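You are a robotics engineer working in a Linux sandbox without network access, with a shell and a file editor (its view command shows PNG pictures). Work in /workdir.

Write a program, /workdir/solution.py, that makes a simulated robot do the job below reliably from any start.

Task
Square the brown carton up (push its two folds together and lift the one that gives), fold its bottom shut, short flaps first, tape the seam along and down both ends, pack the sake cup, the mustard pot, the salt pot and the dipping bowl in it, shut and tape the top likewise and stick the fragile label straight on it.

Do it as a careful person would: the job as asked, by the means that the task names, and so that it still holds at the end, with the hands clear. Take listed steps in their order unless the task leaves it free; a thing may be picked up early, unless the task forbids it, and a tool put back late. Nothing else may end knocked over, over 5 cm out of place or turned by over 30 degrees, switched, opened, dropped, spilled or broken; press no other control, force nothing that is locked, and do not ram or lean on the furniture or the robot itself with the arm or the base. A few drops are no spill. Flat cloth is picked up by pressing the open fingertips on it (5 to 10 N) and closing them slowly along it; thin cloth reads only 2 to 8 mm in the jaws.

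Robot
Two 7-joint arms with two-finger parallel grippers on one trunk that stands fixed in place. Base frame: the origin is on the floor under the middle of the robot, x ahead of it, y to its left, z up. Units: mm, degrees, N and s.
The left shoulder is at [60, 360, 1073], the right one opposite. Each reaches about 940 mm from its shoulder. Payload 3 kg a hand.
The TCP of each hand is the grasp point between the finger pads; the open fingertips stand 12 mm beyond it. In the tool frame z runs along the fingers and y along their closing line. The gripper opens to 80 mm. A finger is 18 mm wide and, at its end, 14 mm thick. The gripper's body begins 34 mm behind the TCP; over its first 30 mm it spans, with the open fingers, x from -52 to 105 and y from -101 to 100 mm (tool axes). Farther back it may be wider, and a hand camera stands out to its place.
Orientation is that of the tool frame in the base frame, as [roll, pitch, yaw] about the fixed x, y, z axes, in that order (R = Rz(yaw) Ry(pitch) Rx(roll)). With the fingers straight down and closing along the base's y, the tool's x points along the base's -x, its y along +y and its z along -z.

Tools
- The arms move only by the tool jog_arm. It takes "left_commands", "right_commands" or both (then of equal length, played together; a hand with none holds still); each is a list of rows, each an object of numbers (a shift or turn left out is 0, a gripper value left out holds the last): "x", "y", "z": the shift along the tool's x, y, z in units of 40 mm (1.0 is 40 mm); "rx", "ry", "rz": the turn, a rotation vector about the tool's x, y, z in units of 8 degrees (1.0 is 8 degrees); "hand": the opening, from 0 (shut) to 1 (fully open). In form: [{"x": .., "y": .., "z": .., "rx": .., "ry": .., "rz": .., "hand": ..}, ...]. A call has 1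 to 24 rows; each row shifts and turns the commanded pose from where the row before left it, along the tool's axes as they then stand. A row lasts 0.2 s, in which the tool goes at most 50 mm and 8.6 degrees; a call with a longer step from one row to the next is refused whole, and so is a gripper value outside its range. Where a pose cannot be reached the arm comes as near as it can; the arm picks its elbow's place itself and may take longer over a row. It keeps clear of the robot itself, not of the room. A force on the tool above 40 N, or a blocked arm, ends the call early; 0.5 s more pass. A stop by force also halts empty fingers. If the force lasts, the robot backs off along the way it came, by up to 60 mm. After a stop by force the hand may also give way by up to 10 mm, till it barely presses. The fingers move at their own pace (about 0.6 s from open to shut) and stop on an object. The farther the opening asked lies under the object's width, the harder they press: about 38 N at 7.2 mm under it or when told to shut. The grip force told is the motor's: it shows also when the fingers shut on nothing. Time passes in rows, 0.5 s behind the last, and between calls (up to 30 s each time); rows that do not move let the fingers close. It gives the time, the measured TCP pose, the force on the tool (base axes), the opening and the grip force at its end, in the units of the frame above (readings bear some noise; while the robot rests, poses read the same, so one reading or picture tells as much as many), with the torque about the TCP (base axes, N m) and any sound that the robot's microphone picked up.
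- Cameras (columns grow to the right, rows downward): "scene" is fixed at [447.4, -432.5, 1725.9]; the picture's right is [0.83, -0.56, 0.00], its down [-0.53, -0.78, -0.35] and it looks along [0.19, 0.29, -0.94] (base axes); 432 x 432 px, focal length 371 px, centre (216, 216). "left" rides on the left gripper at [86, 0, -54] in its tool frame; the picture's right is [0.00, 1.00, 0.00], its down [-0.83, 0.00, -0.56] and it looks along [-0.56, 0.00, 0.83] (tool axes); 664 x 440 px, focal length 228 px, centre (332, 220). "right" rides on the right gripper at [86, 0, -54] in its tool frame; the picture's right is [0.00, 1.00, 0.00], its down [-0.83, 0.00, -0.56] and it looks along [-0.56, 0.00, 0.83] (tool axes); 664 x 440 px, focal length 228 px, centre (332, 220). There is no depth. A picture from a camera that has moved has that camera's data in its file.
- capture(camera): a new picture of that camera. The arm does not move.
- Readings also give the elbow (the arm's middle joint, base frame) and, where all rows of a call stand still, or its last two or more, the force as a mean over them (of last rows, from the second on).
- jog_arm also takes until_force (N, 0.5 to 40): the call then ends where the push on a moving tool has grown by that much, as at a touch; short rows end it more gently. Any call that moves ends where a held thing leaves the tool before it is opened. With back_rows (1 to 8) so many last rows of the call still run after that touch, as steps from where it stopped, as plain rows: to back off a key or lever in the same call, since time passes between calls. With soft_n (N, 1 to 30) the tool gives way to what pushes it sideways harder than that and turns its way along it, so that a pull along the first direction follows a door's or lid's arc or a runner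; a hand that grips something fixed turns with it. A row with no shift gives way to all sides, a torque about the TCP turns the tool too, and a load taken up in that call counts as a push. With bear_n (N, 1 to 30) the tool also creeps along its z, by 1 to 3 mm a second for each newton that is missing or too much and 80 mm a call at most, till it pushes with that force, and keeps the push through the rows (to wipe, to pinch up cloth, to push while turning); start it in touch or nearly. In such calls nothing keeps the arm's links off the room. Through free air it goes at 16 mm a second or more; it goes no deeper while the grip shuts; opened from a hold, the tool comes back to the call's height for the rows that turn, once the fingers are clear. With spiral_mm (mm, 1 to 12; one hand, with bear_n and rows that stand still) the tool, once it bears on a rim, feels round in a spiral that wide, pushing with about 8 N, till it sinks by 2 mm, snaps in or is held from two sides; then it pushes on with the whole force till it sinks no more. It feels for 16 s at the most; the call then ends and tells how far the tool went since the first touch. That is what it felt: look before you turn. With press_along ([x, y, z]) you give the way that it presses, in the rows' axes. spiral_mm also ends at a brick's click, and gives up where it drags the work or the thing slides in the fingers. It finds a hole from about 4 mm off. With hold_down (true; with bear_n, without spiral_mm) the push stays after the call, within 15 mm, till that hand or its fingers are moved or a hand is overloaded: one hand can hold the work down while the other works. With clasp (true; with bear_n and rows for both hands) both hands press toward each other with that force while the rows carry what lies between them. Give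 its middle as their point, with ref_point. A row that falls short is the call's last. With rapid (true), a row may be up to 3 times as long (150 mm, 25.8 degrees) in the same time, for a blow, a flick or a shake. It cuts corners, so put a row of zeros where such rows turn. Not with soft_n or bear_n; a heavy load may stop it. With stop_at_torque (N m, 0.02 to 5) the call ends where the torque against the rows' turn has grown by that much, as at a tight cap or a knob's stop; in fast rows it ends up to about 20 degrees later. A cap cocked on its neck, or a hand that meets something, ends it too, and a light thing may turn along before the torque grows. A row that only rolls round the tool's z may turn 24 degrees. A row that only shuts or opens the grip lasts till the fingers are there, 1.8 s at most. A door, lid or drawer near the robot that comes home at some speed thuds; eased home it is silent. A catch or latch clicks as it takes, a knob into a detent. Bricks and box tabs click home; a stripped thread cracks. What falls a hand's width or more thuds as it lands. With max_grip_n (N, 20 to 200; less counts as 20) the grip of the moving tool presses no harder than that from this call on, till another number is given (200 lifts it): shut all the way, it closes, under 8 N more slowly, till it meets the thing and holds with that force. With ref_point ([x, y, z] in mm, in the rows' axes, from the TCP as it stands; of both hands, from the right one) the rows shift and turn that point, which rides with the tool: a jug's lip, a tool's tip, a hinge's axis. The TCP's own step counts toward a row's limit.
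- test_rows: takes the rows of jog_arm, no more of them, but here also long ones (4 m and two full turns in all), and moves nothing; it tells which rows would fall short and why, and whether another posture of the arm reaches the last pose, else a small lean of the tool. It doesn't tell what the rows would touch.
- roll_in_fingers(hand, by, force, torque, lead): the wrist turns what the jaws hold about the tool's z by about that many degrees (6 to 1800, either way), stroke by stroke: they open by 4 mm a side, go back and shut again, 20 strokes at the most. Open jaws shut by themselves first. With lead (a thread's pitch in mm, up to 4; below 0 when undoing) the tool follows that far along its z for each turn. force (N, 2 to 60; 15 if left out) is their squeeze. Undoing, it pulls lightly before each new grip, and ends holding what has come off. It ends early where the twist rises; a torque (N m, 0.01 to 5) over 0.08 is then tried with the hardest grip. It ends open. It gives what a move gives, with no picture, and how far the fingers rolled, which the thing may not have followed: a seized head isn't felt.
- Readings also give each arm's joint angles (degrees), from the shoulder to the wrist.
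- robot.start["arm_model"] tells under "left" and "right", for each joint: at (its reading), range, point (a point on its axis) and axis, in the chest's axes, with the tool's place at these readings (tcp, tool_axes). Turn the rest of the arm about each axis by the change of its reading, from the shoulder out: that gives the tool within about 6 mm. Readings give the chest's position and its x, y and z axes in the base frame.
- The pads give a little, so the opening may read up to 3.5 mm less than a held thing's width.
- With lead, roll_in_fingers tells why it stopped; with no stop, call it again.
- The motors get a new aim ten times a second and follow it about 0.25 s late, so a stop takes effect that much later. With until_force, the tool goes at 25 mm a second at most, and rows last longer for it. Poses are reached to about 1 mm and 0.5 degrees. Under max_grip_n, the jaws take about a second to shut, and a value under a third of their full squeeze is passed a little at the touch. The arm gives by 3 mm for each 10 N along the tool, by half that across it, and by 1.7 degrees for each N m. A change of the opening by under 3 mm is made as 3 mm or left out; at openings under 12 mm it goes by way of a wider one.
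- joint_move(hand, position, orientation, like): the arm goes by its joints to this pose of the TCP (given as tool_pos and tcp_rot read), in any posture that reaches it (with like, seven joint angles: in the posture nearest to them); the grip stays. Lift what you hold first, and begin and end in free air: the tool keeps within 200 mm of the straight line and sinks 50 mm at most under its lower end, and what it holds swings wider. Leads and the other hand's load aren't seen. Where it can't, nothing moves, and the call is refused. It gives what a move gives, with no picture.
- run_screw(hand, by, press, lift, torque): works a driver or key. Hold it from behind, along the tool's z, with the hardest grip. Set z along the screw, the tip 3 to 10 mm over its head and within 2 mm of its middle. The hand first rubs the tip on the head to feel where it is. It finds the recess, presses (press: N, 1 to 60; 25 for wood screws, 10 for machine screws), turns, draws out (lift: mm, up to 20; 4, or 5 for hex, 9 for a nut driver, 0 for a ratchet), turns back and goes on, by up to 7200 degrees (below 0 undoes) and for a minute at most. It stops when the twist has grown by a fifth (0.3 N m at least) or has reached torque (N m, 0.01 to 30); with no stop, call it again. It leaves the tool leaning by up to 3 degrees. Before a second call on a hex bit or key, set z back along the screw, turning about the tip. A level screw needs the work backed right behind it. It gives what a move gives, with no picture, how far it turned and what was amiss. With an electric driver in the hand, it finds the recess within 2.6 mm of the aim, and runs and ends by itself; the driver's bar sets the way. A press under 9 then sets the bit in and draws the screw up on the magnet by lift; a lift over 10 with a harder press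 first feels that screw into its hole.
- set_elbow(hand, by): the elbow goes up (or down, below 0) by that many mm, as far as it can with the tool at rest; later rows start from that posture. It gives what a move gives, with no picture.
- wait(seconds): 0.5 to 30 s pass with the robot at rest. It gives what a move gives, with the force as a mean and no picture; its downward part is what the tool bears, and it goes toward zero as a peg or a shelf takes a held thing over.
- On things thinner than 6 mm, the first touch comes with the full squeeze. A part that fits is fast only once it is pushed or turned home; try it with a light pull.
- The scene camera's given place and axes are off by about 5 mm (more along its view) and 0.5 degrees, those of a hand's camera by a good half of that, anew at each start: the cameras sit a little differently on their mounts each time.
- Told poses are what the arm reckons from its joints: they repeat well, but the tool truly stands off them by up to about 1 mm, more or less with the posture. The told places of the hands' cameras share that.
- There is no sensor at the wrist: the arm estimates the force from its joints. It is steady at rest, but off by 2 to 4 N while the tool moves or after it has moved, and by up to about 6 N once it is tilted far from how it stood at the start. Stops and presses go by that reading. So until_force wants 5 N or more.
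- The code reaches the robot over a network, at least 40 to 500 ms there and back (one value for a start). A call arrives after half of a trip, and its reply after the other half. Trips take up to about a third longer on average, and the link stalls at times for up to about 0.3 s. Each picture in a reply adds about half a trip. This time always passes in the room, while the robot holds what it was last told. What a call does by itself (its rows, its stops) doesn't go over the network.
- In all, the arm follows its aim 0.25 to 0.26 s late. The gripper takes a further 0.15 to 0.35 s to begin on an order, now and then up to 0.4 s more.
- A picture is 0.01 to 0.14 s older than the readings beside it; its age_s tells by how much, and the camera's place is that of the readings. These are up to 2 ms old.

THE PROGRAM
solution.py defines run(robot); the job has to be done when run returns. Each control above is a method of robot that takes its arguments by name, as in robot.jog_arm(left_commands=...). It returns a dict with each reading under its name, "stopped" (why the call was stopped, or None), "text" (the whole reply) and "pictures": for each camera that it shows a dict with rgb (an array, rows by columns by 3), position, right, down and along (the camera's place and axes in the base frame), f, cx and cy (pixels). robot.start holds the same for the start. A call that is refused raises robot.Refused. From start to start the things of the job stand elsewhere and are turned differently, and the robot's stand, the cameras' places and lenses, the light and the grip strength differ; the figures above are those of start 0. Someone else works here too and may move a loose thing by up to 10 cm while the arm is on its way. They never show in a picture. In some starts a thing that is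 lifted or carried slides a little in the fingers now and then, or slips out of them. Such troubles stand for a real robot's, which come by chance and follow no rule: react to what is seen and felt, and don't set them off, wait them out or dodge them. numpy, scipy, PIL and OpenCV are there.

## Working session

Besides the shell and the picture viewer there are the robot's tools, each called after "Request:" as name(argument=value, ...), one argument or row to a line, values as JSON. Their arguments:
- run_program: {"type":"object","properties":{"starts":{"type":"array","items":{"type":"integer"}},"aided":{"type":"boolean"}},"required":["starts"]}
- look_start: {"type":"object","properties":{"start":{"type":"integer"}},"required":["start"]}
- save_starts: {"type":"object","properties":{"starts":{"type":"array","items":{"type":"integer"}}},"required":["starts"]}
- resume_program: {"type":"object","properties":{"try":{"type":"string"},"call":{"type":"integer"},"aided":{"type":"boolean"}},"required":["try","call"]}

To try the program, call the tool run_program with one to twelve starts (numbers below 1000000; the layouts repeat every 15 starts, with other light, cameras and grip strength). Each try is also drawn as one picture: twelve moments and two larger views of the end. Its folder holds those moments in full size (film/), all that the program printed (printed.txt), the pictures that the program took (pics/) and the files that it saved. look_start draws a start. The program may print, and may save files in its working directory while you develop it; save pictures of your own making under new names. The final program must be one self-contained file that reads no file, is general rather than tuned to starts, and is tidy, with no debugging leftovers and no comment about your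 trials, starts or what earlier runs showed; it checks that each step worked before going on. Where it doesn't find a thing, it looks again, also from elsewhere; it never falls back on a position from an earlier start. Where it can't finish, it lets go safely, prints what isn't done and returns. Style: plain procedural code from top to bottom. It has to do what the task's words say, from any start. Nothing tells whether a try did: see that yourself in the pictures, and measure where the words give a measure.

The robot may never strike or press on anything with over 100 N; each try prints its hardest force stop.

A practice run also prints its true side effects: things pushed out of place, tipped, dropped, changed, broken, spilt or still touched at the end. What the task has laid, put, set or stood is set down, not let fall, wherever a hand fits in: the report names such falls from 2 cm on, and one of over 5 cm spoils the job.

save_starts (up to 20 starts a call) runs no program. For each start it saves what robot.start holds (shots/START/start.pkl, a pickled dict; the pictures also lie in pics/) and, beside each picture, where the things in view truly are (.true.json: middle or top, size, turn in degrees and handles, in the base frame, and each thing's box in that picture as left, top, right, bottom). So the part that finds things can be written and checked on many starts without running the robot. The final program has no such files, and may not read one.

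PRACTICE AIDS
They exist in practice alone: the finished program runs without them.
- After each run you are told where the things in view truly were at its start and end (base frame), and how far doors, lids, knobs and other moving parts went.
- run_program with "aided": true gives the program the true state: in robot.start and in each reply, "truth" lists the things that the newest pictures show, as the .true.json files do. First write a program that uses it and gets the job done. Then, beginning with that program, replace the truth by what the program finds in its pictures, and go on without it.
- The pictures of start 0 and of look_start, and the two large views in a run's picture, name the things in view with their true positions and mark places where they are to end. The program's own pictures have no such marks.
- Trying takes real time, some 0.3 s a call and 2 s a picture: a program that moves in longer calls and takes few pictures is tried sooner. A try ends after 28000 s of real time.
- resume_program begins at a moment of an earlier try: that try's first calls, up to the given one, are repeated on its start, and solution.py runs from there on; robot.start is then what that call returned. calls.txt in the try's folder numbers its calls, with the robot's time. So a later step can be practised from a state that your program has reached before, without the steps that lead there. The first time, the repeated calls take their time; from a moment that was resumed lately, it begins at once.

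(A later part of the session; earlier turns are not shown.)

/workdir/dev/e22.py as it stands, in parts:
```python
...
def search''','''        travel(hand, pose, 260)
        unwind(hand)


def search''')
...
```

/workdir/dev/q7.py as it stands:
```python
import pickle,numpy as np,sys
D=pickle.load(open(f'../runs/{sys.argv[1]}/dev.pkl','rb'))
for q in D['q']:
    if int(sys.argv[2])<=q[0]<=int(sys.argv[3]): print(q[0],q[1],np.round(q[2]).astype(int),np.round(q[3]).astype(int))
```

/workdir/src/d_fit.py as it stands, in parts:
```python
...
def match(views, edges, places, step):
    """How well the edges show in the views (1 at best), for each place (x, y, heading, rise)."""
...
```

```bash
cd /workdir/dev; cat > hs.py <<'EOF'
import glob,re,sys,numpy as np
for run in sorted(sum((glob.glob(f'/workdir/runs/{a}*') for a in sys.argv[1:]),[])):
    L=open(run+'/log.txt').read().split('\n'); out=''
    for i,l in enumerate(L):
        if re.match(r'\d+ hold_seam:8',l):
            f=re.search(r'L\[(.*?)\]',l)[1]
            rest=L[i+1:]; e=next((k for k,x in enumerate(rest) if 'find_box' in x),len(rest)); rest=rest[:e]
            def C(x): return np.array(eval(re.search(r'C(\[.*?\])',x)[1]))[:2]
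            b=[x for x in rest if re.match(r'\d+ begin_strip',x) and ' C[' in x]; en=[x for x in rest if re.match(r'\d+ end_strip',x) and ' C[' in x]
            hb=[re.search(r'L\[(.*?)\]',x)[1] for x in rest if re.match(r'\d+ hold_beside_seam:4',x)]
            if b and en: out+=f" | hold {f} slid {np.linalg.norm(C(b[-1])-C(b[0])):.0f} beside {hb[0]} slid {np.linalg.norm(C(en[-1])-C(b[-1])):.0f}"
    print(run.split('start')[1],out)
EOF
python hs.py 088 090; grep -n "hold_seam" ../runs/090_start115/log.txt | cut -c1-140; grep "^13[3-9] \|^14[0-9] \|^19[0-3] " ../runs/090_start115/log.txt | grep -o "^[0-9]* [a-z_]*\|L\[[^]]*\]\| [bf]b=[0-9]*" | tr '\n' ' '
```

```text
60  | hold 0,3,8 slid 0 beside -1,3,10 slid 2 | hold 0,3,12 slid 0 beside 1,2,12 slid 1
62  | hold 2,2,8 slid 0 beside -2,2,9 slid 3 | hold -2,6,10 slid 0 beside -5,2,10 slid 2
64  | hold 0,0,10 slid 0 beside -4,0,12 slid 2 | hold -1,0,9 slid 0 beside -6,2,14 slid 2
65  | hold -1,-1,6 slid 1 beside -3,-4,2 slid 2 | hold -4,2,5 slid 0 beside -3,-1,9 slid 1
66  | hold -2,3,8 slid 0 beside -3,0,9 slid 2 | hold -4,2,10 slid 0 beside -3,2,10 slid 1
67  | hold 1,2,7 slid 1 beside 0,0,2 slid 2 | hold -2,3,8 slid 0 beside -4,2,9 slid 1
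69  | hold -2,2,10 slid 1 beside -2,1,14 slid 2 | hold -3,1,8 slid 0 beside -3,2,12 slid 1
71  | hold 0,0,7 slid 1 beside 0,-2,5 slid 5 | hold 1,2,8 slid 0 beside -6,2,14 slid 2
72  | hold -2,0,11 slid 0 beside -1,1,13 slid 3 | hold -3,2,11 slid 0 beside -1,-1,14 slid 2
73  | hold -2,1,6 slid 1 beside -2,0,2 slid 3 | hold -2,0,7 slid 0 beside -7,0,9 slid 2
74  | hold 2,3,7 slid 0 beside -2,3,8 slid 2 | hold 1,4,8 slid 0 beside 0,3,9 slid 2
82  | hold 2,-2,10 slid 1 beside 3,-2,6 slid 2 | hold 4,0,8 slid 1 beside 1,0,10 slid 2
110  | hold 1,0,8 slid 0 beside 2,-4,8 slid 2
111  | hold -1,2,7 slid 0 beside -2,2,9 slid 3
112  | hold -2,0,10 slid 2 beside -2,0,4 slid 3 | hold -3,1,10 slid 0 beside -4,2,10 slid 2
113  | hold 1,1,8 slid 0 beside -2,1,11 slid 3 | hold 1,4,10 slid 0 beside 0,-1,10 slid 1
114  | hold -2,3,8 slid 0 beside -3,2,9 slid 2 | hold -1,3,9 slid 0 beside -3,2,11 slid 1
115  | hold 1,0,7 slid 120 beside -1,-3,-1 slid 227
116  | hold -2,1,10 slid 1 beside -3,-1,5 slid 3 | hold -4,2,14 slid 1 beside -7,2,15 slid 1
117  | hold 0,2,8 slid 0 beside -1,1,10 slid 2 | hold 0,5,11 slid 0 beside -3,3,12 slid 1
118  | hold -1,3,5 slid 1 beside 0,0,1 slid 4 | hold -3,6,11 slid 0 beside -5,3,10 slid 1
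119  | hold 0,1,9 slid 0 beside -2,1,12 slid 3 | hold 0,0,10 slid 0 beside -3,0,11 slid 2 | hold -4,2,10 slid 0 beside -3,2,12 slid 2
120 
121  | hold -1,0,5 slid 1 beside -4,2,9 slid 2
154:116 hold_seam:6 L[1,-1,5]w70 R[-3,-3,8]w70  C[644,-254,866]/-20/90 lw=88
155:117 hold_seam:7 L[0,-2,-1]w21  C[644,-253,866]/-20/90 bb=53 lw=88
156:118 hold_seam:8 L[1,0,7]w21  C[644,-253,866]/-20/90 lw=88
158:119 hold_seam:9 R[-2,1,1]w70  C[644,-254,866]/-20/90 lw=88
133 handle_pixels  bb=88  fb=88 134 lay_strip  bb=87  fb=87 135 recover_gun  bb=87  fb=87 136 look_from  bb=87  fb=87 137 look_from  bb=87  fb=87 138 look_from  bb=87  fb=87 139 look_from  bb=87  fb=87 140 look_from  bb=87  fb=87 141 look_from  bb=87  fb=87 142 look_from  bb=87  fb=87 143 look_from  bb=87  fb=87 144 grip_handle  bb=87  fb=87 145 grip_handle  bb=87  fb=87 146 grip_handle  bb=87  fb=87 147 right_gun  bb=85  fb=85 148 right_gun  bb=85  fb=85 149 look_from  bb=85  fb=85 190 handle_pixels  bb=85  fb=85 191 lay_strip  bb=85  fb=85 192 lay_strip  bb=85  fb=85 193 begin_strip  bb=85  fb=85 
```

```bash
cd /workdir/dev; sed -n '/^118 /,/^134 /p' ../runs/090_start115/log.txt | sed 's/ \(leaf\|croc\|labe\|feed\|must\|bowl\|cup\|salt\)\[[^ ]*//g' | cut -c1-250; python q7.py 090_start115 117 150 | cut -c1-60 | awk 'NR%3==1'; grep -h -A3 "left the tool" ../runs/088_start65/log.txt | cut -c1-200 | head -3;  sed -n '/^9[0-9] /p;/^1[01][0-9] /p' ../runs/088_start65/log.txt | grep -o "^[0-9]* [a-z_]*\| [bf]b=[0-9]*" | tr '\n' ' '
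```

```text
118 hold_seam:8 L[1,0,7]w21  C[644,-253,866]/-20/90 lw=88
   OFF left [ 0.  -0.   3.9]
119 hold_seam:9 R[-2,1,1]w70  C[644,-254,866]/-20/90 lw=88
== tape_bottom 119
120 look_from:1 R[0,0,0]w80  C[644,-254,866]/-20/90 lw=88
121 look_from:2 cap right C[644,-254,866]/-20/90 lw=88
   find_gun [] -> [ 755.4 -629.9   33.4]
122 drag:8 R[-1,1,0]w40  C[644,-254,866]/-20/90 lw=88
123 drag:9 R[-1,1,-1]w40 stopped in row 20 (right hand): the force on the tool changed by as much as was asked; the commanded pose now lies on the row's li C[644,-254,866]/-20/90 bb=88 fb=88 lw=88
124 drag:10 R[0,-2,6]w40  C[644,-254,866]/-20/90 bb=88 fb=88 lw=88 gun[757,-599,769]/33
   OFF right [ 0.8 -1.   3.4]
125 drag:11 R[-1,-1,-1]w40  C[644,-254,866]/-20/90 bb=88 fb=88 lw=88
126 look_from:1 R[-1,1,0]w80  C[643,-254,866]/-20/90 bb=88 fb=88 lw=88
127 look_from:2 cap right C[643,-254,866]/-20/90 bb=88 fb=88 lw=88
   find_gun [] -> [ 756.7 -598.9   33.6]
128 grip_handle:1 R[-1,0,0]w57  C[643,-255,866]/-20/90 bb=88 fb=88 lw=88
129 grip_handle:2 R[-1,0,1]w57  C[643,-254,866]/-20/90 bb=88 fb=88 lw=88
130 grip_handle:2 R[-1,0,1]w22  C[643,-255,866]/-20/90 bb=88 fb=88 lw=88 gun[756,-598,769]/33
131 handle_pixels:1 cap right C[643,-255,866]/-20/90 bb=88 fb=88 lw=88
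132 take_gun:17 R[-1,0,-4]w22  C[643,-255,866]/-20/90 bb=88 fb=88 lw=88 gun[756,-601,920]/33
133 handle_pixels:1 cap right C[643,-255,866]/-20/90 bb=88 fb=88 lw=88
134 lay_strip:5 R[-1,1,0]w0 heard: thud stopped in row 14 (right hand): the held thing left the tool; the commanded pose is now the measured one C[647,-252,866]/-17/90 bb=87 fb=87 lw=87
117 hold_seam [ 20  32  24 102  24  17 -54] [   0   18    9 
120 look_from [ 23  38  24 100  23  12 -54] [-10  38 -17  77
124 drag [ 23  38  24 100  23  12 -54] [ -7  55 -13  75  14 
128 grip_handle [ 23  38  24 100  23  12 -54] [-22  47  -2  
132 take_gun [ 23  38  24 100  23  12 -54] [-20  37  -5  90 
136 look_from [ 23  38  24 100  23  12 -53] [ -14   15    8 
140 look_from [ 23  38  24 100  23  12 -53] [ -2  54 -15  40
145 grip_handle [ 23  38  24 100  23  12 -53] [  1  63  -5  
148 right_gun [ 23  38  24 100  23  12 -53] [  1  47  -4  65
98 lay_strip:5 R[-3,2,0]w0 heard: thud stopped in row 3 (right hand): the held thing left the tool; the commanded pose is now the measured one C[643,-252,866]/-21/90 bb=88 fb=88 ft=2 lw=87
99 recover_gun:2 R[-3,2,0]w56  C[643,-252,866]/-21/90 bb=88 fb=88 ft=2 lw=87
100 look_from:1 R[-3,1,-1]w80  C[643,-253,866]/-21/90 bb=88 fb=88 ft=2 lw=87
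90 look_from 91 look_from 92 grip_handle 93 grip_handle 94 grip_handle 95 handle_pixels 96 take_gun 97 handle_pixels 98 lay_strip  bb=88  fb=88 99 recover_gun  bb=88  fb=88 100 look_from  bb=88  fb=88 101 look_from  bb=88  fb=88 102 look_from  bb=88  fb=88 103 look_from  bb=88  fb=88 104 look_from  bb=88  fb=88 105 look_from  bb=88  fb=88 106 look_from  bb=88  fb=88 107 look_from  bb=88  fb=88 108 look_from  bb=88  fb=88 109 look_from  bb=88  fb=88 110 grip_handle  bb=88  fb=88 111 grip_handle  bb=88  fb=88 112 grip_handle  bb=88  fb=88 113 handle_pixels  bb=88  fb=88 114 take_gun  bb=88  fb=88 115 handle_pixels  bb=88  fb=88 116 lay_strip  bb=88  fb=88 117 lay_strip  bb=88  fb=88 118 begin_strip  bb=88  fb=88 119 feel_wall  bb=88  fb=88 
```

```bash
cd /workdir; wc -l src/*.py; cat src/a_head.py src/b_move.py
```

```text
   44 src/a_head.py
  197 src/b_move.py
   78 src/c_camera.py
   77 src/d_fit.py
  148 src/e_find.py
   60 src/f_survey.py
  376 src/g_pots.py
  252 src/h_box.py
  263 src/i_tape.py
   74 src/j_pack.py
   81 src/k_label.py
   66 src/y_run.py
 1716 total
"""Square up a flat carton, tape its bottom, pack four pots, tape its top and label it.

Units are mm, degrees and N, in the robot's base frame. A pose is (TCP position, tool axes as columns,
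opening or None). The carton's own axes are u (along the seam), w (across it) and z (up from the table).
"""
import itertools
import re
from contextlib import suppress

import cv2
import numpy as np
from scipy.optimize import least_squares
from scipy.spatial.transform import Rotation

X, Y, Z = np.eye(3)
HANDS = ("left", "right")
LOWEST_HEADING = {"left": -60, "right": 55}   # each wrist turns through one circle from here
ARM = 717        # from the shoulder to the wrist, at the most
FREE_PACE = 35   # mm a row, in free air only

HALF_LENGTH, HALF_WIDTH, BOARD, FLAP = 105, 75, 3.5, 75
WALL, SKIRT = 98.5, 74     # upside down, the carton stands that much higher on its open top flaps
HEIGHT = WALL + 2 * BOARD
WORK_SPOT = (672, -180)    # both hands reach all round the carton here
ACROSS, ALONG = -90, -20   # the seam's heading for short flaps and packing, and for long flaps and tape

POTS = {   # height, radius of the mouth, how much redder and yellower than the carton the rim is
    "dipping bowl": (35, 18, (0.2, -0.15)),
    "salt pot": (39, 17, (-0.04, -0.07)),
    "sake cup": (41, 18.5, (-0.28, -0.5)),
    "mustard pot": (43, 13.5, (0.08, 0.33)),
}
SLEEVE = (0.08, 0.05)                # the same for a pot's card sleeve
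HIGHEST_GRIP = {"dipping bowl": 40, "salt pot": 36, "sake cup": 42, "mustard pot": 48}
POT_RADIUS, POT_GRIP = 27.5, 30      # with the TCP that high, the fingertips hold a pot's card sleeve
FEEDER, LABEL_ASIDE = 75, 36         # the label's height on its feeder, and its place beside the seam
ROLL_RADIUS, ROLL_HEIGHT, ROLLS_APART = 59, 75, 1090   # the paper rolls at both ends of the bench
GUN_GRIP, GUN_TILT = -37, -17   # the head-heavy tape gun can't sag from here: its handle lies against the hand
ANY, CARD, CLAY, DARK = (0, 0, 0), (3, 8, 4), (0, 8, 4), (-3, 0, 0)   # contrasts, see outline
LIGHT, GREY, RED = (4, 0, 0), (0, -6, -6), (0, 4, -2)

state = {}


# ---------------------------------------------------------------- geometry

def vec(*values):
    return np.array(values, float)


def unit(v):
    return v / np.linalg.norm(v)


def cos(angle):
    return np.cos(np.radians(angle))


def sin(angle):
    return np.sin(np.radians(angle))


def turn(axis, angle):
    return Rotation.from_rotvec(unit(axis) * np.radians(angle)).as_matrix()


def toward(heading):
    return vec(cos(heading), sin(heading), 0)


def heading_of(v):
    return np.degrees(np.arctan2(v[1], v[0]))


def on_table(place, height=0):
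    return vec(place[0], place[1], state["table"] + height)


def local(place, u, w, z):
    """The point (u, w, z) of a thing that stands at place = (x, y, heading)."""
    return on_table(place, z) + toward(place[2]) * u + toward(place[2] + 90) * w


def axes(z, y):
    """Tool axes with the fingers along z and closing along y."""
    x = unit(np.cross(y, z))
    return np.column_stack([x, np.cross(unit(z), x), unit(z)])


def tilted(heading, tilt=0):
    """Tool axes with the camera toward heading and the fingers swung that way by tilt from straight down."""
    return axes(toward(heading) * sin(tilt) - Z * cos(tilt), toward(heading - 90))


def tips_at(point, R, opening=None, edge=0):
    """The pose that has the fingertips (or their edge, at that tool x) at point."""
    return point - R @ vec(edge, 0, 12), R, opening


def eye_at(point, R):
    return point - R @ vec(86, 0, -54), R, 80


def shifted(pose, shift, opening=None):
    return pose[0] + shift, pose[1], pose[2] if opening is None else opening


# ---------------------------------------------------------------- motion

class Slip(RuntimeError):
    """What the named hand held has left its fingers."""


class OutOfReach(RuntimeError):
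    """An arm fell short of its pose."""


def call(name, **arguments):
    reply = getattr(state["robot"], name)(**arguments)
    if "left_tool_pos" in reply:
        state["reading"] = reply
    state["heard"] += " ".join(line for line in reply["text"].splitlines() if "heard" in line)
    return reply


def require(condition, problem):
    if not condition:
        raise RuntimeError(problem)


def measured(hand):
    reading = state["reading"]
    R = Rotation.from_euler("xyz", reading[hand + "_tcp_rot"], degrees=True).as_matrix()
    return vec(*reading[hand + "_tool_pos"]), R, None


def aim(hand):
    return state["aim"][hand]


def width(hand):
    return state["reading"][hand + "_width"]


def force(hand):
    return vec(*state["reading"][hand + "_force"])


def shoulder(hand):
    start = state["robot"].start
    return vec(*start["arm_model"][hand]["point"][0]) + start["chest position"]


def swing_and_heading(hand, R):
    """Split tool axes into a swing from straight down (a rotation vector) and the camera's heading."""
    across = np.cross(-Z, R[:, 2])
    swing = across * np.arccos(np.clip(-R[2, 2], -1, 1)) / max(np.linalg.norm(across), 1e-9)
    heading = heading_of(Rotation.from_rotvec(-swing).apply(R[:, 0]))
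    return swing, (heading - LOWEST_HEADING[hand]) % 360 + LOWEST_HEADING[hand]


def between(hand, a, b, part):
    """The pose that part of the way from a to b, turning the way round that the wrist allows."""
    (swing_a, heading_a), (swing_b, heading_b) = swing_and_heading(hand, a[1]), swing_and_heading(hand, b[1])
    swing = Rotation.from_rotvec(swing_a + (swing_b - swing_a) * part).as_matrix()
    return a[0] + (b[0] - a[0]) * part, swing @ tilted(heading_a + (heading_b - heading_a) * part), b[2]


def rows_needed(hand, a, b, mm, deg):
    way = [between(hand, a, b, part)[1] for part in np.linspace(0, 1, 7)]
    angle = 6 * max(np.degrees(Rotation.from_matrix(p.T @ q).magnitude()) for p, q in zip(way, way[1:]))
    return max(1, int(np.ceil(max(np.linalg.norm(b[0] - a[0]) / mm, angle / deg))))


def row(a, b):
    step = [*a[1].T @ (b[0] - a[0]) / 40, *Rotation.from_matrix(a[1].T @ b[1]).as_rotvec(degrees=True) / 8]
    command = dict(zip(("x", "y", "z", "rx", "ry", "rz"), map(float, step)))
    if b[2] is not None:
        command["hand"] = float(np.clip(b[2] / 80, 0, 1))
    return command


def move(left=None, right=None, mm=FREE_PACE, deg=7.5, slack=20, **options):
    """Take one or both hands through their poses in step, at mm and deg a row. True if a touch ended it.

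    Rows are relative, so the robot's aim is reckoned along; readings taken in free air put the reckoning right.
    A few rows may fall short, by up to slack."""
    goals = {hand: way if isinstance(way, list) else [way]
             for hand, way in zip(HANDS, (left, right)) if way is not None}
    path = {hand: [aim(hand)] for hand in goals}
    for index in range(max(map(len, goals.values()))):
        legs = {hand: (path[hand][-1], way[min(index, len(way) - 1)]) for hand, way in goals.items()}
        count = max(rows_needed(hand, *leg, mm, deg) for hand, leg in legs.items())
        for hand, leg in legs.items():
            path[hand] += [between(hand, *leg, (k + 1) / count) for k in range(count)]
    for first in range(0, max(map(len, path.values())) - 1, 24):
        piece = {hand: way[first:first + 25] for hand, way in path.items()}
        commands = {hand + "_commands": [row(a, b) for a, b in zip(way, way[1:])] for hand, way in piece.items()}
        reply = call("jog_arm", **commands, **options)
        stop, short = reply["stopped"], re.search(r"row (\d+): [^;]*; short by ([\d.]+) mm", reply["text"])
        state["aim"].update({hand: measured(hand) if stop or short else (*way[-1][:2], None) for hand, way in piece.items()})
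        if stop and "left the tool" in stop:
            raise Slip(next(hand for hand in piece if hand + " hand" in stop))
        if stop:
            require("until_force" in options and ("as was asked" in stop or "its limit" in stop), stop)
            return True
        if short:   # the call ended at that row
            if float(short[2]) >= slack:
                raise OutOfReach(short[0])
            rest = {hand: way[first + int(short[1]) + 1:] for hand, way in path.items()}
            return any(rest.values()) and move(**rest, mm=mm, deg=deg, slack=slack - 3, **options)
    if mm == FREE_PACE:
        state["aim"].update({hand: measured(hand) for hand in goals})
    return False


def move_one(hand, way, **options):
    return move(**{hand: way}, **options)


def unwind(hand):
    """Rows let the elbow and the wrist drift till joints come to their ends. With the hand in free air, undo that."""
    reading, heading = state["reading"], heading_of(aim(hand)[0] - shoulder(hand))
    angles = reading[hand + "_joint angles"]
    if abs(angles[2]) > 30 or abs(angles[4]) > 90:
        with suppress(state["robot"].Refused):
            call("joint_move", hand=hand, position=reading[hand + "_tool_pos"], orientation=reading[hand + "_tcp_rot"],
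                 like=[float(-heading if hand == "left" else heading), 0, 0, angles[3], 0, 60, angles[6]])
            state["aim"][hand] = measured(hand)


def shut(hand, newtons):
    """Shut the fingers and tell how thick the thing between them is."""
    move_one(hand, shifted(aim(hand), 0, 0), mm=1, max_grip_n=newtons)
    return width(hand)


def let_go(hand, opening):
    move_one(hand, shifted(aim(hand), 0, opening), mm=1)
```

```bash
cd /workdir; cat src/i_tape.py src/y_run.py
```

```text
# ---------------------------------------------------------------- tape

def gun_grip(place, lift=0):
    return local(place, GUN_GRIP, -17, 29 + lift), tilted(place[2] + 180, GUN_TILT), None


def tail_grip(place, side=1):
    """A hold of the end of the gun's handle, from which it can swing."""
    return local(place, -130, -17 * side, 29 if side else 19), tilted(90 + (place[2] - 90) % 180), None


def shut_box():
    return solid(state["box"], HALF_LENGTH + BOARD, HALF_WIDTH + BOARD, SKIRT + HEIGHT)


def gun_room(pose):
    """The room that the right hand, opened for the handle, has there from the paper roll and from the carton."""
    return [gap_to(hand_balls("right", shifted(pose, 0, 56)), [thing]).min() for thing in (fixtures()[-1], shut_box())]


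def grippable(place, spare, grip=gun_grip):
    """The nearest place at which the hand gets at the gun's handle with that much to spare."""
    while np.linalg.norm(wrist("right", grip(place))[0] - shoulder("right")) > ARM - spare:
        place = place - X * 2
    while gun_room(grip(place))[1] < spare - 3:
        place = place - Y * 2
    while gun_room(grip(place))[0] < spare - 3:
        place = place + Y * 2
    return place


def grip_handle(pose):
    travel("right", shifted(pose, Z * 45, 56), 220)
    return not move(right=pose, mm=8, until_force=12) and 19 < shut("right", 200) < 29


def locate_gun():
    for shift in (-130, -190):
        view = look_from("right", on_table(state["gun"], 300) + X * shift, tilted(180, 8))
        place = find_gun([view], state["gun"], (110, 110, 40))
        if place is not None:
            if np.linalg.norm((place - state["gun"])[:2]) > 35:   # someone else has given it a new place
                state["gun home"] = place
            state["gun"] = place
            return place
    raise RuntimeError("the tape gun can't be seen")


def right_gun(place, side):
    """Lift the gun by its tail till it hangs, and lay it down between carton and paper roll, hub up and nose ahead."""
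    grip, nose = tail_grip(place, side), on_table((850, (state["box"][1] - 50 + state["rolls"][1]) / 2), 29)
    R = turn(Z, 90 - 90 * side - place[2]) @ grip[1]
    arc = [(nose - X * 285 * cos(a) + Z * 268 * sin(a), turn(Y, -a / 2) @ R, None) for a in range(90, -1, -10)]
    if grip_handle(grip):
        hanging = [between("right", shifted(grip, Z * 300), shifted(arc[0], Z * 30), part) for part in np.linspace(0, 1, 6)]
        with suppress(Slip):
            move(right=[drawn_in("right", pose) for pose in hanging] + arc, mm=12, deg=6)
    let_go("right", 56)


def topple_gun(place):
    """Take the upright gun by its tail and tip it over, onto its plate if there is room."""
    def room(side):
        balls = vec(*[(*local(place, u, 70 * side, 30), 35) for u in (-120, 36, 140)])
        return min(0, *gap_to(balls, [fixtures()[-1], shut_box()]))

    grip, side = tail_grip(place, 0), max((1, -1), key=room)
    if grip_handle(grip):
        with suppress(Slip):
            move(right=(grip[0] + Z * 45, turn(toward(place[2]), -42 * side) @ grip[1], None), mm=6, deg=5)
    let_go("right", 56)


def recover_gun():
    """Find the gun after it has slipped out of the fingers, and bring it to lie so that it can be taken again."""
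    let_go("right", 56)
    for attempt in range(8):
        views = [look_from("right", on_table((x, y), 380 + 5 * attempt), tilted(*way))
                 for x, y, *way in ((800, -420, 350, 30), (700, -470, 180, 28), (560, -420, 180, 15))]
        for side in (1, -1, 0):
            place = find_gun(views, (750, -430, 35), (240, 260, 180), side)
            if place is not None:
                break
        else:
            continue
        handy = side > 0 and -100 < place[2] < 170
        grip, state["gun"] = gun_grip if handy else lambda at: tail_grip(at, side), place
        if (grippable(place, 3, grip) != place).any():
            drag(local(place, 36, 9.5 * side, 57 if side else 110), grippable(place, 20, grip) - place, [shut_box()])
        elif handy:
            return
        elif side:
            right_gun(place, side)
        else:
            topple_gun(place)
    raise RuntimeError("the tape gun fell and could not be got back")


def drag_gun(goal):
    """Slide the gun over the table: by the end of its handle if the hand has room there, else by its hub."""
    grip, shift = tail_grip(state["gun"]), (goal - state["gun"]) * (1, 1, 0)
    if min(reach_to_spare("right", grip), *gun_room(grip), *gun_room(shifted(grip, shift))) < 3:
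        drag(local(state["gun"], 36, 9.5, 57), shift)
    else:
        if grip_handle(grip):
            with suppress(Slip):
                move(right=shifted(aim("right"), shift), mm=8)
        let_go("right", 56)
    state["gun"] = goal


def lay_gun(place, slowly_from=12):
    move(right=gun_grip(place, slowly_from), mm=20)
    move(right=gun_grip(place, -6), mm=2, until_force=9)
    let_go("right", 56)
    move(right=gun_grip(place, 150), mm=20)
    state["gun"] = place


def take_gun():
    """Grip the gun's handle and lift it, anew if it slides in the fingers. Gives the place to put it back in."""
    def handle_pixels():
        shade = shades(look("right"), 1.5)[280:380, 200:460]
        return shade[..., 1] - shade[..., 2] > 0.3

    for attempt in range(8):
        place = locate_gun()
        if (grippable(place, 3) != place).any():
            drag_gun(grippable(place, 12))
        elif not grip_handle(gun_grip(place)):
            let_go("right", 56)
        else:
            rest, before = grippable(state["gun home"], 8), handle_pixels()
            state["taken at"]["right"] = gun_grip(rest)
            lift = 150 if abs(place[2] - rest[2]) < 30 else 210   # to swing round, it has to clear the carton
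            way = [between("right", gun_grip(place, lift), gun_grip(rest, lift), part) for part in (0, 0.5, 1)]
            move(right=[drawn_in("right", pose) for pose in way], mm=10)
            if attempt > 2 or (before != handle_pixels()).sum() < 0.25 * before.sum():
                return rest
            lay_gun(rest, 70)
    raise RuntimeError("the tape gun could not be picked up")


def return_gun():
    for _ in range(3):
        if np.linalg.norm((locate_gun() - state["gun home"])[:2]) < 30:
            return
        drag_gun(state["gun home"] + (state["gun"] - state["gun home"]) * 0.15)
    raise RuntimeError("the tape gun isn't back in its place")


def gun_at(u, z, lean, w=0):
    """The pose that has the gun's roller at (u, w, z) of the carton, its handle leaning toward the robot."""
    along = toward(state["box"][2])
    nose, back = along * sin(lean) - Z * cos(lean), along * cos(lean) + Z * sin(lean)
    R = axes(np.cross(back, nose), back) @ turn(Y, GUN_TILT)
    return on_box(u, w, z) - nose * (143 - GUN_GRIP) + back * 33, R, None


def feel_wall(us, z, lean):
    """Edge the roller through these u till the tape is heard to take on an end of the carton, or that end is felt.
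    Gives the u at which it bears lightly, or None."""
    way, pushes, state["heard"] = np.sign(us[-1] - us[0]), [], ""
    for u in us:
        move(right=gun_at(u, z, lean), mm=3)
        pushes.append(-way * force("right") @ toward(state["box"][2]))
        if "rip" in state["heard"] or len(pushes) > 2 and pushes[-1] - min(pushes[1:]) > 5.5:
            return u + way
    return None


def begin_strip(top):
    """Roll the tape up the far end and to the middle of the seam. Gives the u of that end as the roller felt it and
    the roller's height, or None if the tape didn't take."""
    move(right=[gun_at(150, top + 30, 5), gun_at(135, top - 45, 5)], mm=25, deg=6)
    weight = force("right")[2]
    wall = feel_wall(range(131, 99, -2), top - 45, 5)
    if wall is None:
        move(right=gun_at(150, top - 45, 5), mm=10)
        return None
    end = wall - 6
    move(right=gun_at(wall, top, 5), mm=5)
    move(right=[gun_at(end + 7 * cos(a), top + 7 * sin(a), 5 + a / 9) for a in (30, 60, 90)] + [gun_at(end - 20, top + 7, 15)], mm=3)
    level = top + 7
    while force("right")[2] - weight < 11 and level > top - 2:
        level -= 1
        move(right=gun_at(end - 20, level, 15), mm=3)
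    move(right=gun_at(0, level, 15), mm=6)
    if "rip" in state["heard"] and "snap" not in state["heard"]:
        return end, level
    move(right=gun_at(0, top + 40, 5), mm=10)
    return None


def end_strip(top, far_end, level):
    """Roll the tape on and down the near end, and tip the gun till its blade cuts. False if it broke before."""
    end = far_end - 2 * (HALF_LENGTH + BOARD)
    move(right=[gun_at(u, level - 1, lean) for u, lean in ((-40, 30), (-80, 45), (end, 55))], mm=10, deg=3)
    corner = [gun_at(end - off, top + up, lean) for off, up, lean in ((5, 5.5, 62), (10, 3, 69), (17, -2, 76), (17, -9, 76))]
    move(shifted(aim("left"), -Z * 4), corner, mm=4)
    whole = "snap" not in state["heard"]
    wall = feel_wall(end + np.arange(-16, 6, 1.2), top - 9, 76) or end + 5
    move(right=gun_at(wall + 1.5, top - 48, 76), mm=3)
    move(right=[gun_at(wall + 0.5, top - 48, lean) for lean in range(70, 39, -5)], mm=6)
    move(right=[gun_at(-160, top - 48, 37), gun_at(-160, top + 40, 20)], mm=10)
    return whole


def taped(top):
    """Look at the carton from both ends: does the tape run along the seam and down both of them?"""
    views, end = [], HALF_LENGTH + BOARD
    for hand, side in zip(HANDS, (-1, 1)):
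        views.append(look_from(hand, on_box(230 * side, 0, top + 140), tilted(state["box"][2] + 90 - 90 * side)))
        travel(hand, station(hand, state["box"]), 260)

    def orange(view, u, z):
        shade = sample(view, vec(*[on_box(u, w, z) for w in (-10, 0, 10, -50, -40, 40, 50)]), 1.5)
        return np.median(shade[:3, 1:3].sum(1)) - np.median(shade[3:, 1:3].sum(1)) > 0.12

    return (all(orange(views[0], u, top) or orange(views[1], u, top) for u in range(-90, 91, 30))
            and all(orange(view, side * end, top - depth) for view, side in zip(views, (-1, 1)) for depth in (15, 35)))


def hold_beside_seam(top):
    press = tips_at(on_box(0, 50, top - 7), tilted(state["box"][2] + 90, -42), 70, edge=9)
    move(left=shifted(aim("left"), Z * 15), mm=5)
    move(left=[shifted(aim("left"), Z * 50 + toward(state["box"][2] + 90) * 80), shifted(press, Z * 30)], mm=20)
    move(left=press, mm=5)


def lay_strip(top):
    """While the left hand holds the carton, tape it from its far end to its near end, and lay the gun down.
    True if the tape went on in one piece."""
    rest = take_gun()
    halfway = between("right", gun_grip(rest, 250), gun_at(60, top + 40, 5, -170), 0.5)
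    move(right=[halfway, gun_at(150, top + 30, 5, -150)], mm=25, deg=6)
    begun, whole = begin_strip(top) or begin_strip(top), False
    if begun:
        hold_beside_seam(top)
        whole = end_strip(top, *begun)
    else:
        move(right=gun_at(150, top + 40, 5), mm=10)
    move(right=[gun_at(-40, top + 40, 5, -170), halfway, gun_grip(rest, 150)], mm=25, deg=6)
    lay_gun(rest)
    return whole


def tape_seam(base):
    for attempt in range(8):
        try:
            whole = lay_strip(base + HEIGHT)
        except Slip:
            recover_gun()
            continue
        move(left=shifted(aim("left"), Z * 80 + toward(state["box"][2] + 90) * 40), mm=20)
        locate_box(base, 90, 90)
        if (whole or attempt > 1) and taped(base + HEIGHT):
            return
        fold_long_flaps(base, 20, HANDS)
        hold_seam(base)
    raise RuntimeError("the tape doesn't cover the seam and both ends")


# ---------------------------------------------------------------- the job

def close_bottom():
    turn_box((SKIRT, 0, 0), -90, vec(*WORK_SPOT, ACROSS))
    if not fold_short_flaps(SKIRT, 0, 155):   # a long flap that leans in stands in their way
        turn_box((SKIRT, 0, 0), -90, vec(*WORK_SPOT, ALONG))
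        splay_flaps(state["box"][2] + 90, HALF_WIDTH, SKIRT + WALL + BOARD, 27)
        turn_box((SKIRT, 0, -6), -90, vec(*WORK_SPOT, ACROSS))
        require(fold_short_flaps(SKIRT, 0, 155), "the bottom's short flaps jam")
    turn_box((SKIRT, 90, 0), -90, vec(*WORK_SPOT, ALONG))
    fold_long_flaps(SKIRT, 0, HANDS)
    hold_seam(SKIRT)


def tape_bottom():
    tape_seam(SKIRT)


def open_top():
    turn_over()
    locate_box(0, 0, 0)
    splay_flaps(state["box"][2] + 90, HALF_WIDTH, WALL + BOARD, 88)
    turn_box((0, 0, -42), 0, pack_spot())
    splay_flaps(state["box"][2] + 180, HALF_LENGTH, WALL, 60)
    locate_box(0, -27, -42)


def close_top():
    require(fold_short_flaps(0, -30, 135), "the top's short flaps jam")
    turn_box((0, 80, -40), -90, vec(*WORK_SPOT, ALONG))
    fold_long_flaps_over_pots()
    hold_seam(0)


def tape_top():
    tape_seam(0)


def let_go_safely(hand):
    """Set down what the hand still carries where it took it, open the fingers and draw them back."""
    with suppress(RuntimeError, state["robot"].Refused):
        if hand in state["taken at"] and width(hand) > 15 and state["reading"][hand + "_grasp_force"] > 8:
            travel(hand, shifted(state["taken at"][hand], Z * 25), 400)
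            move_one(hand, shifted(state["taken at"][hand], -Z * 3), mm=2, until_force=7)
    with suppress(RuntimeError, state["robot"].Refused):
        let_go(hand, width(hand) + 12)
        move_one(hand, lifted(aim(hand), 150), mm=10)


STEPS = [survey, make_room, square_up, stand_up, close_bottom, tape_bottom, open_top, pack_pots, close_top, tape_top,
         stick_label, return_gun]


def run(robot):
    state.clear()
    state.update({"robot": robot, "reading": robot.start, "heard": "", "mount": {}, "taken at": {}, "shifted": []})
    state["aim"] = {hand: measured(hand) for hand in HANDS}
    for index, step in enumerate(STEPS):
        try:
            step()
        except (RuntimeError, robot.Refused) as problem:
            for hand in HANDS[::-1]:
                let_go_safely(hand)
            print(f"Stopped by {problem!r}. Not done:", ", ".join(left.__name__.replace("_", " ") for left in STEPS[index:]))
            return
    print("The carton is packed, taped and labelled.")
```

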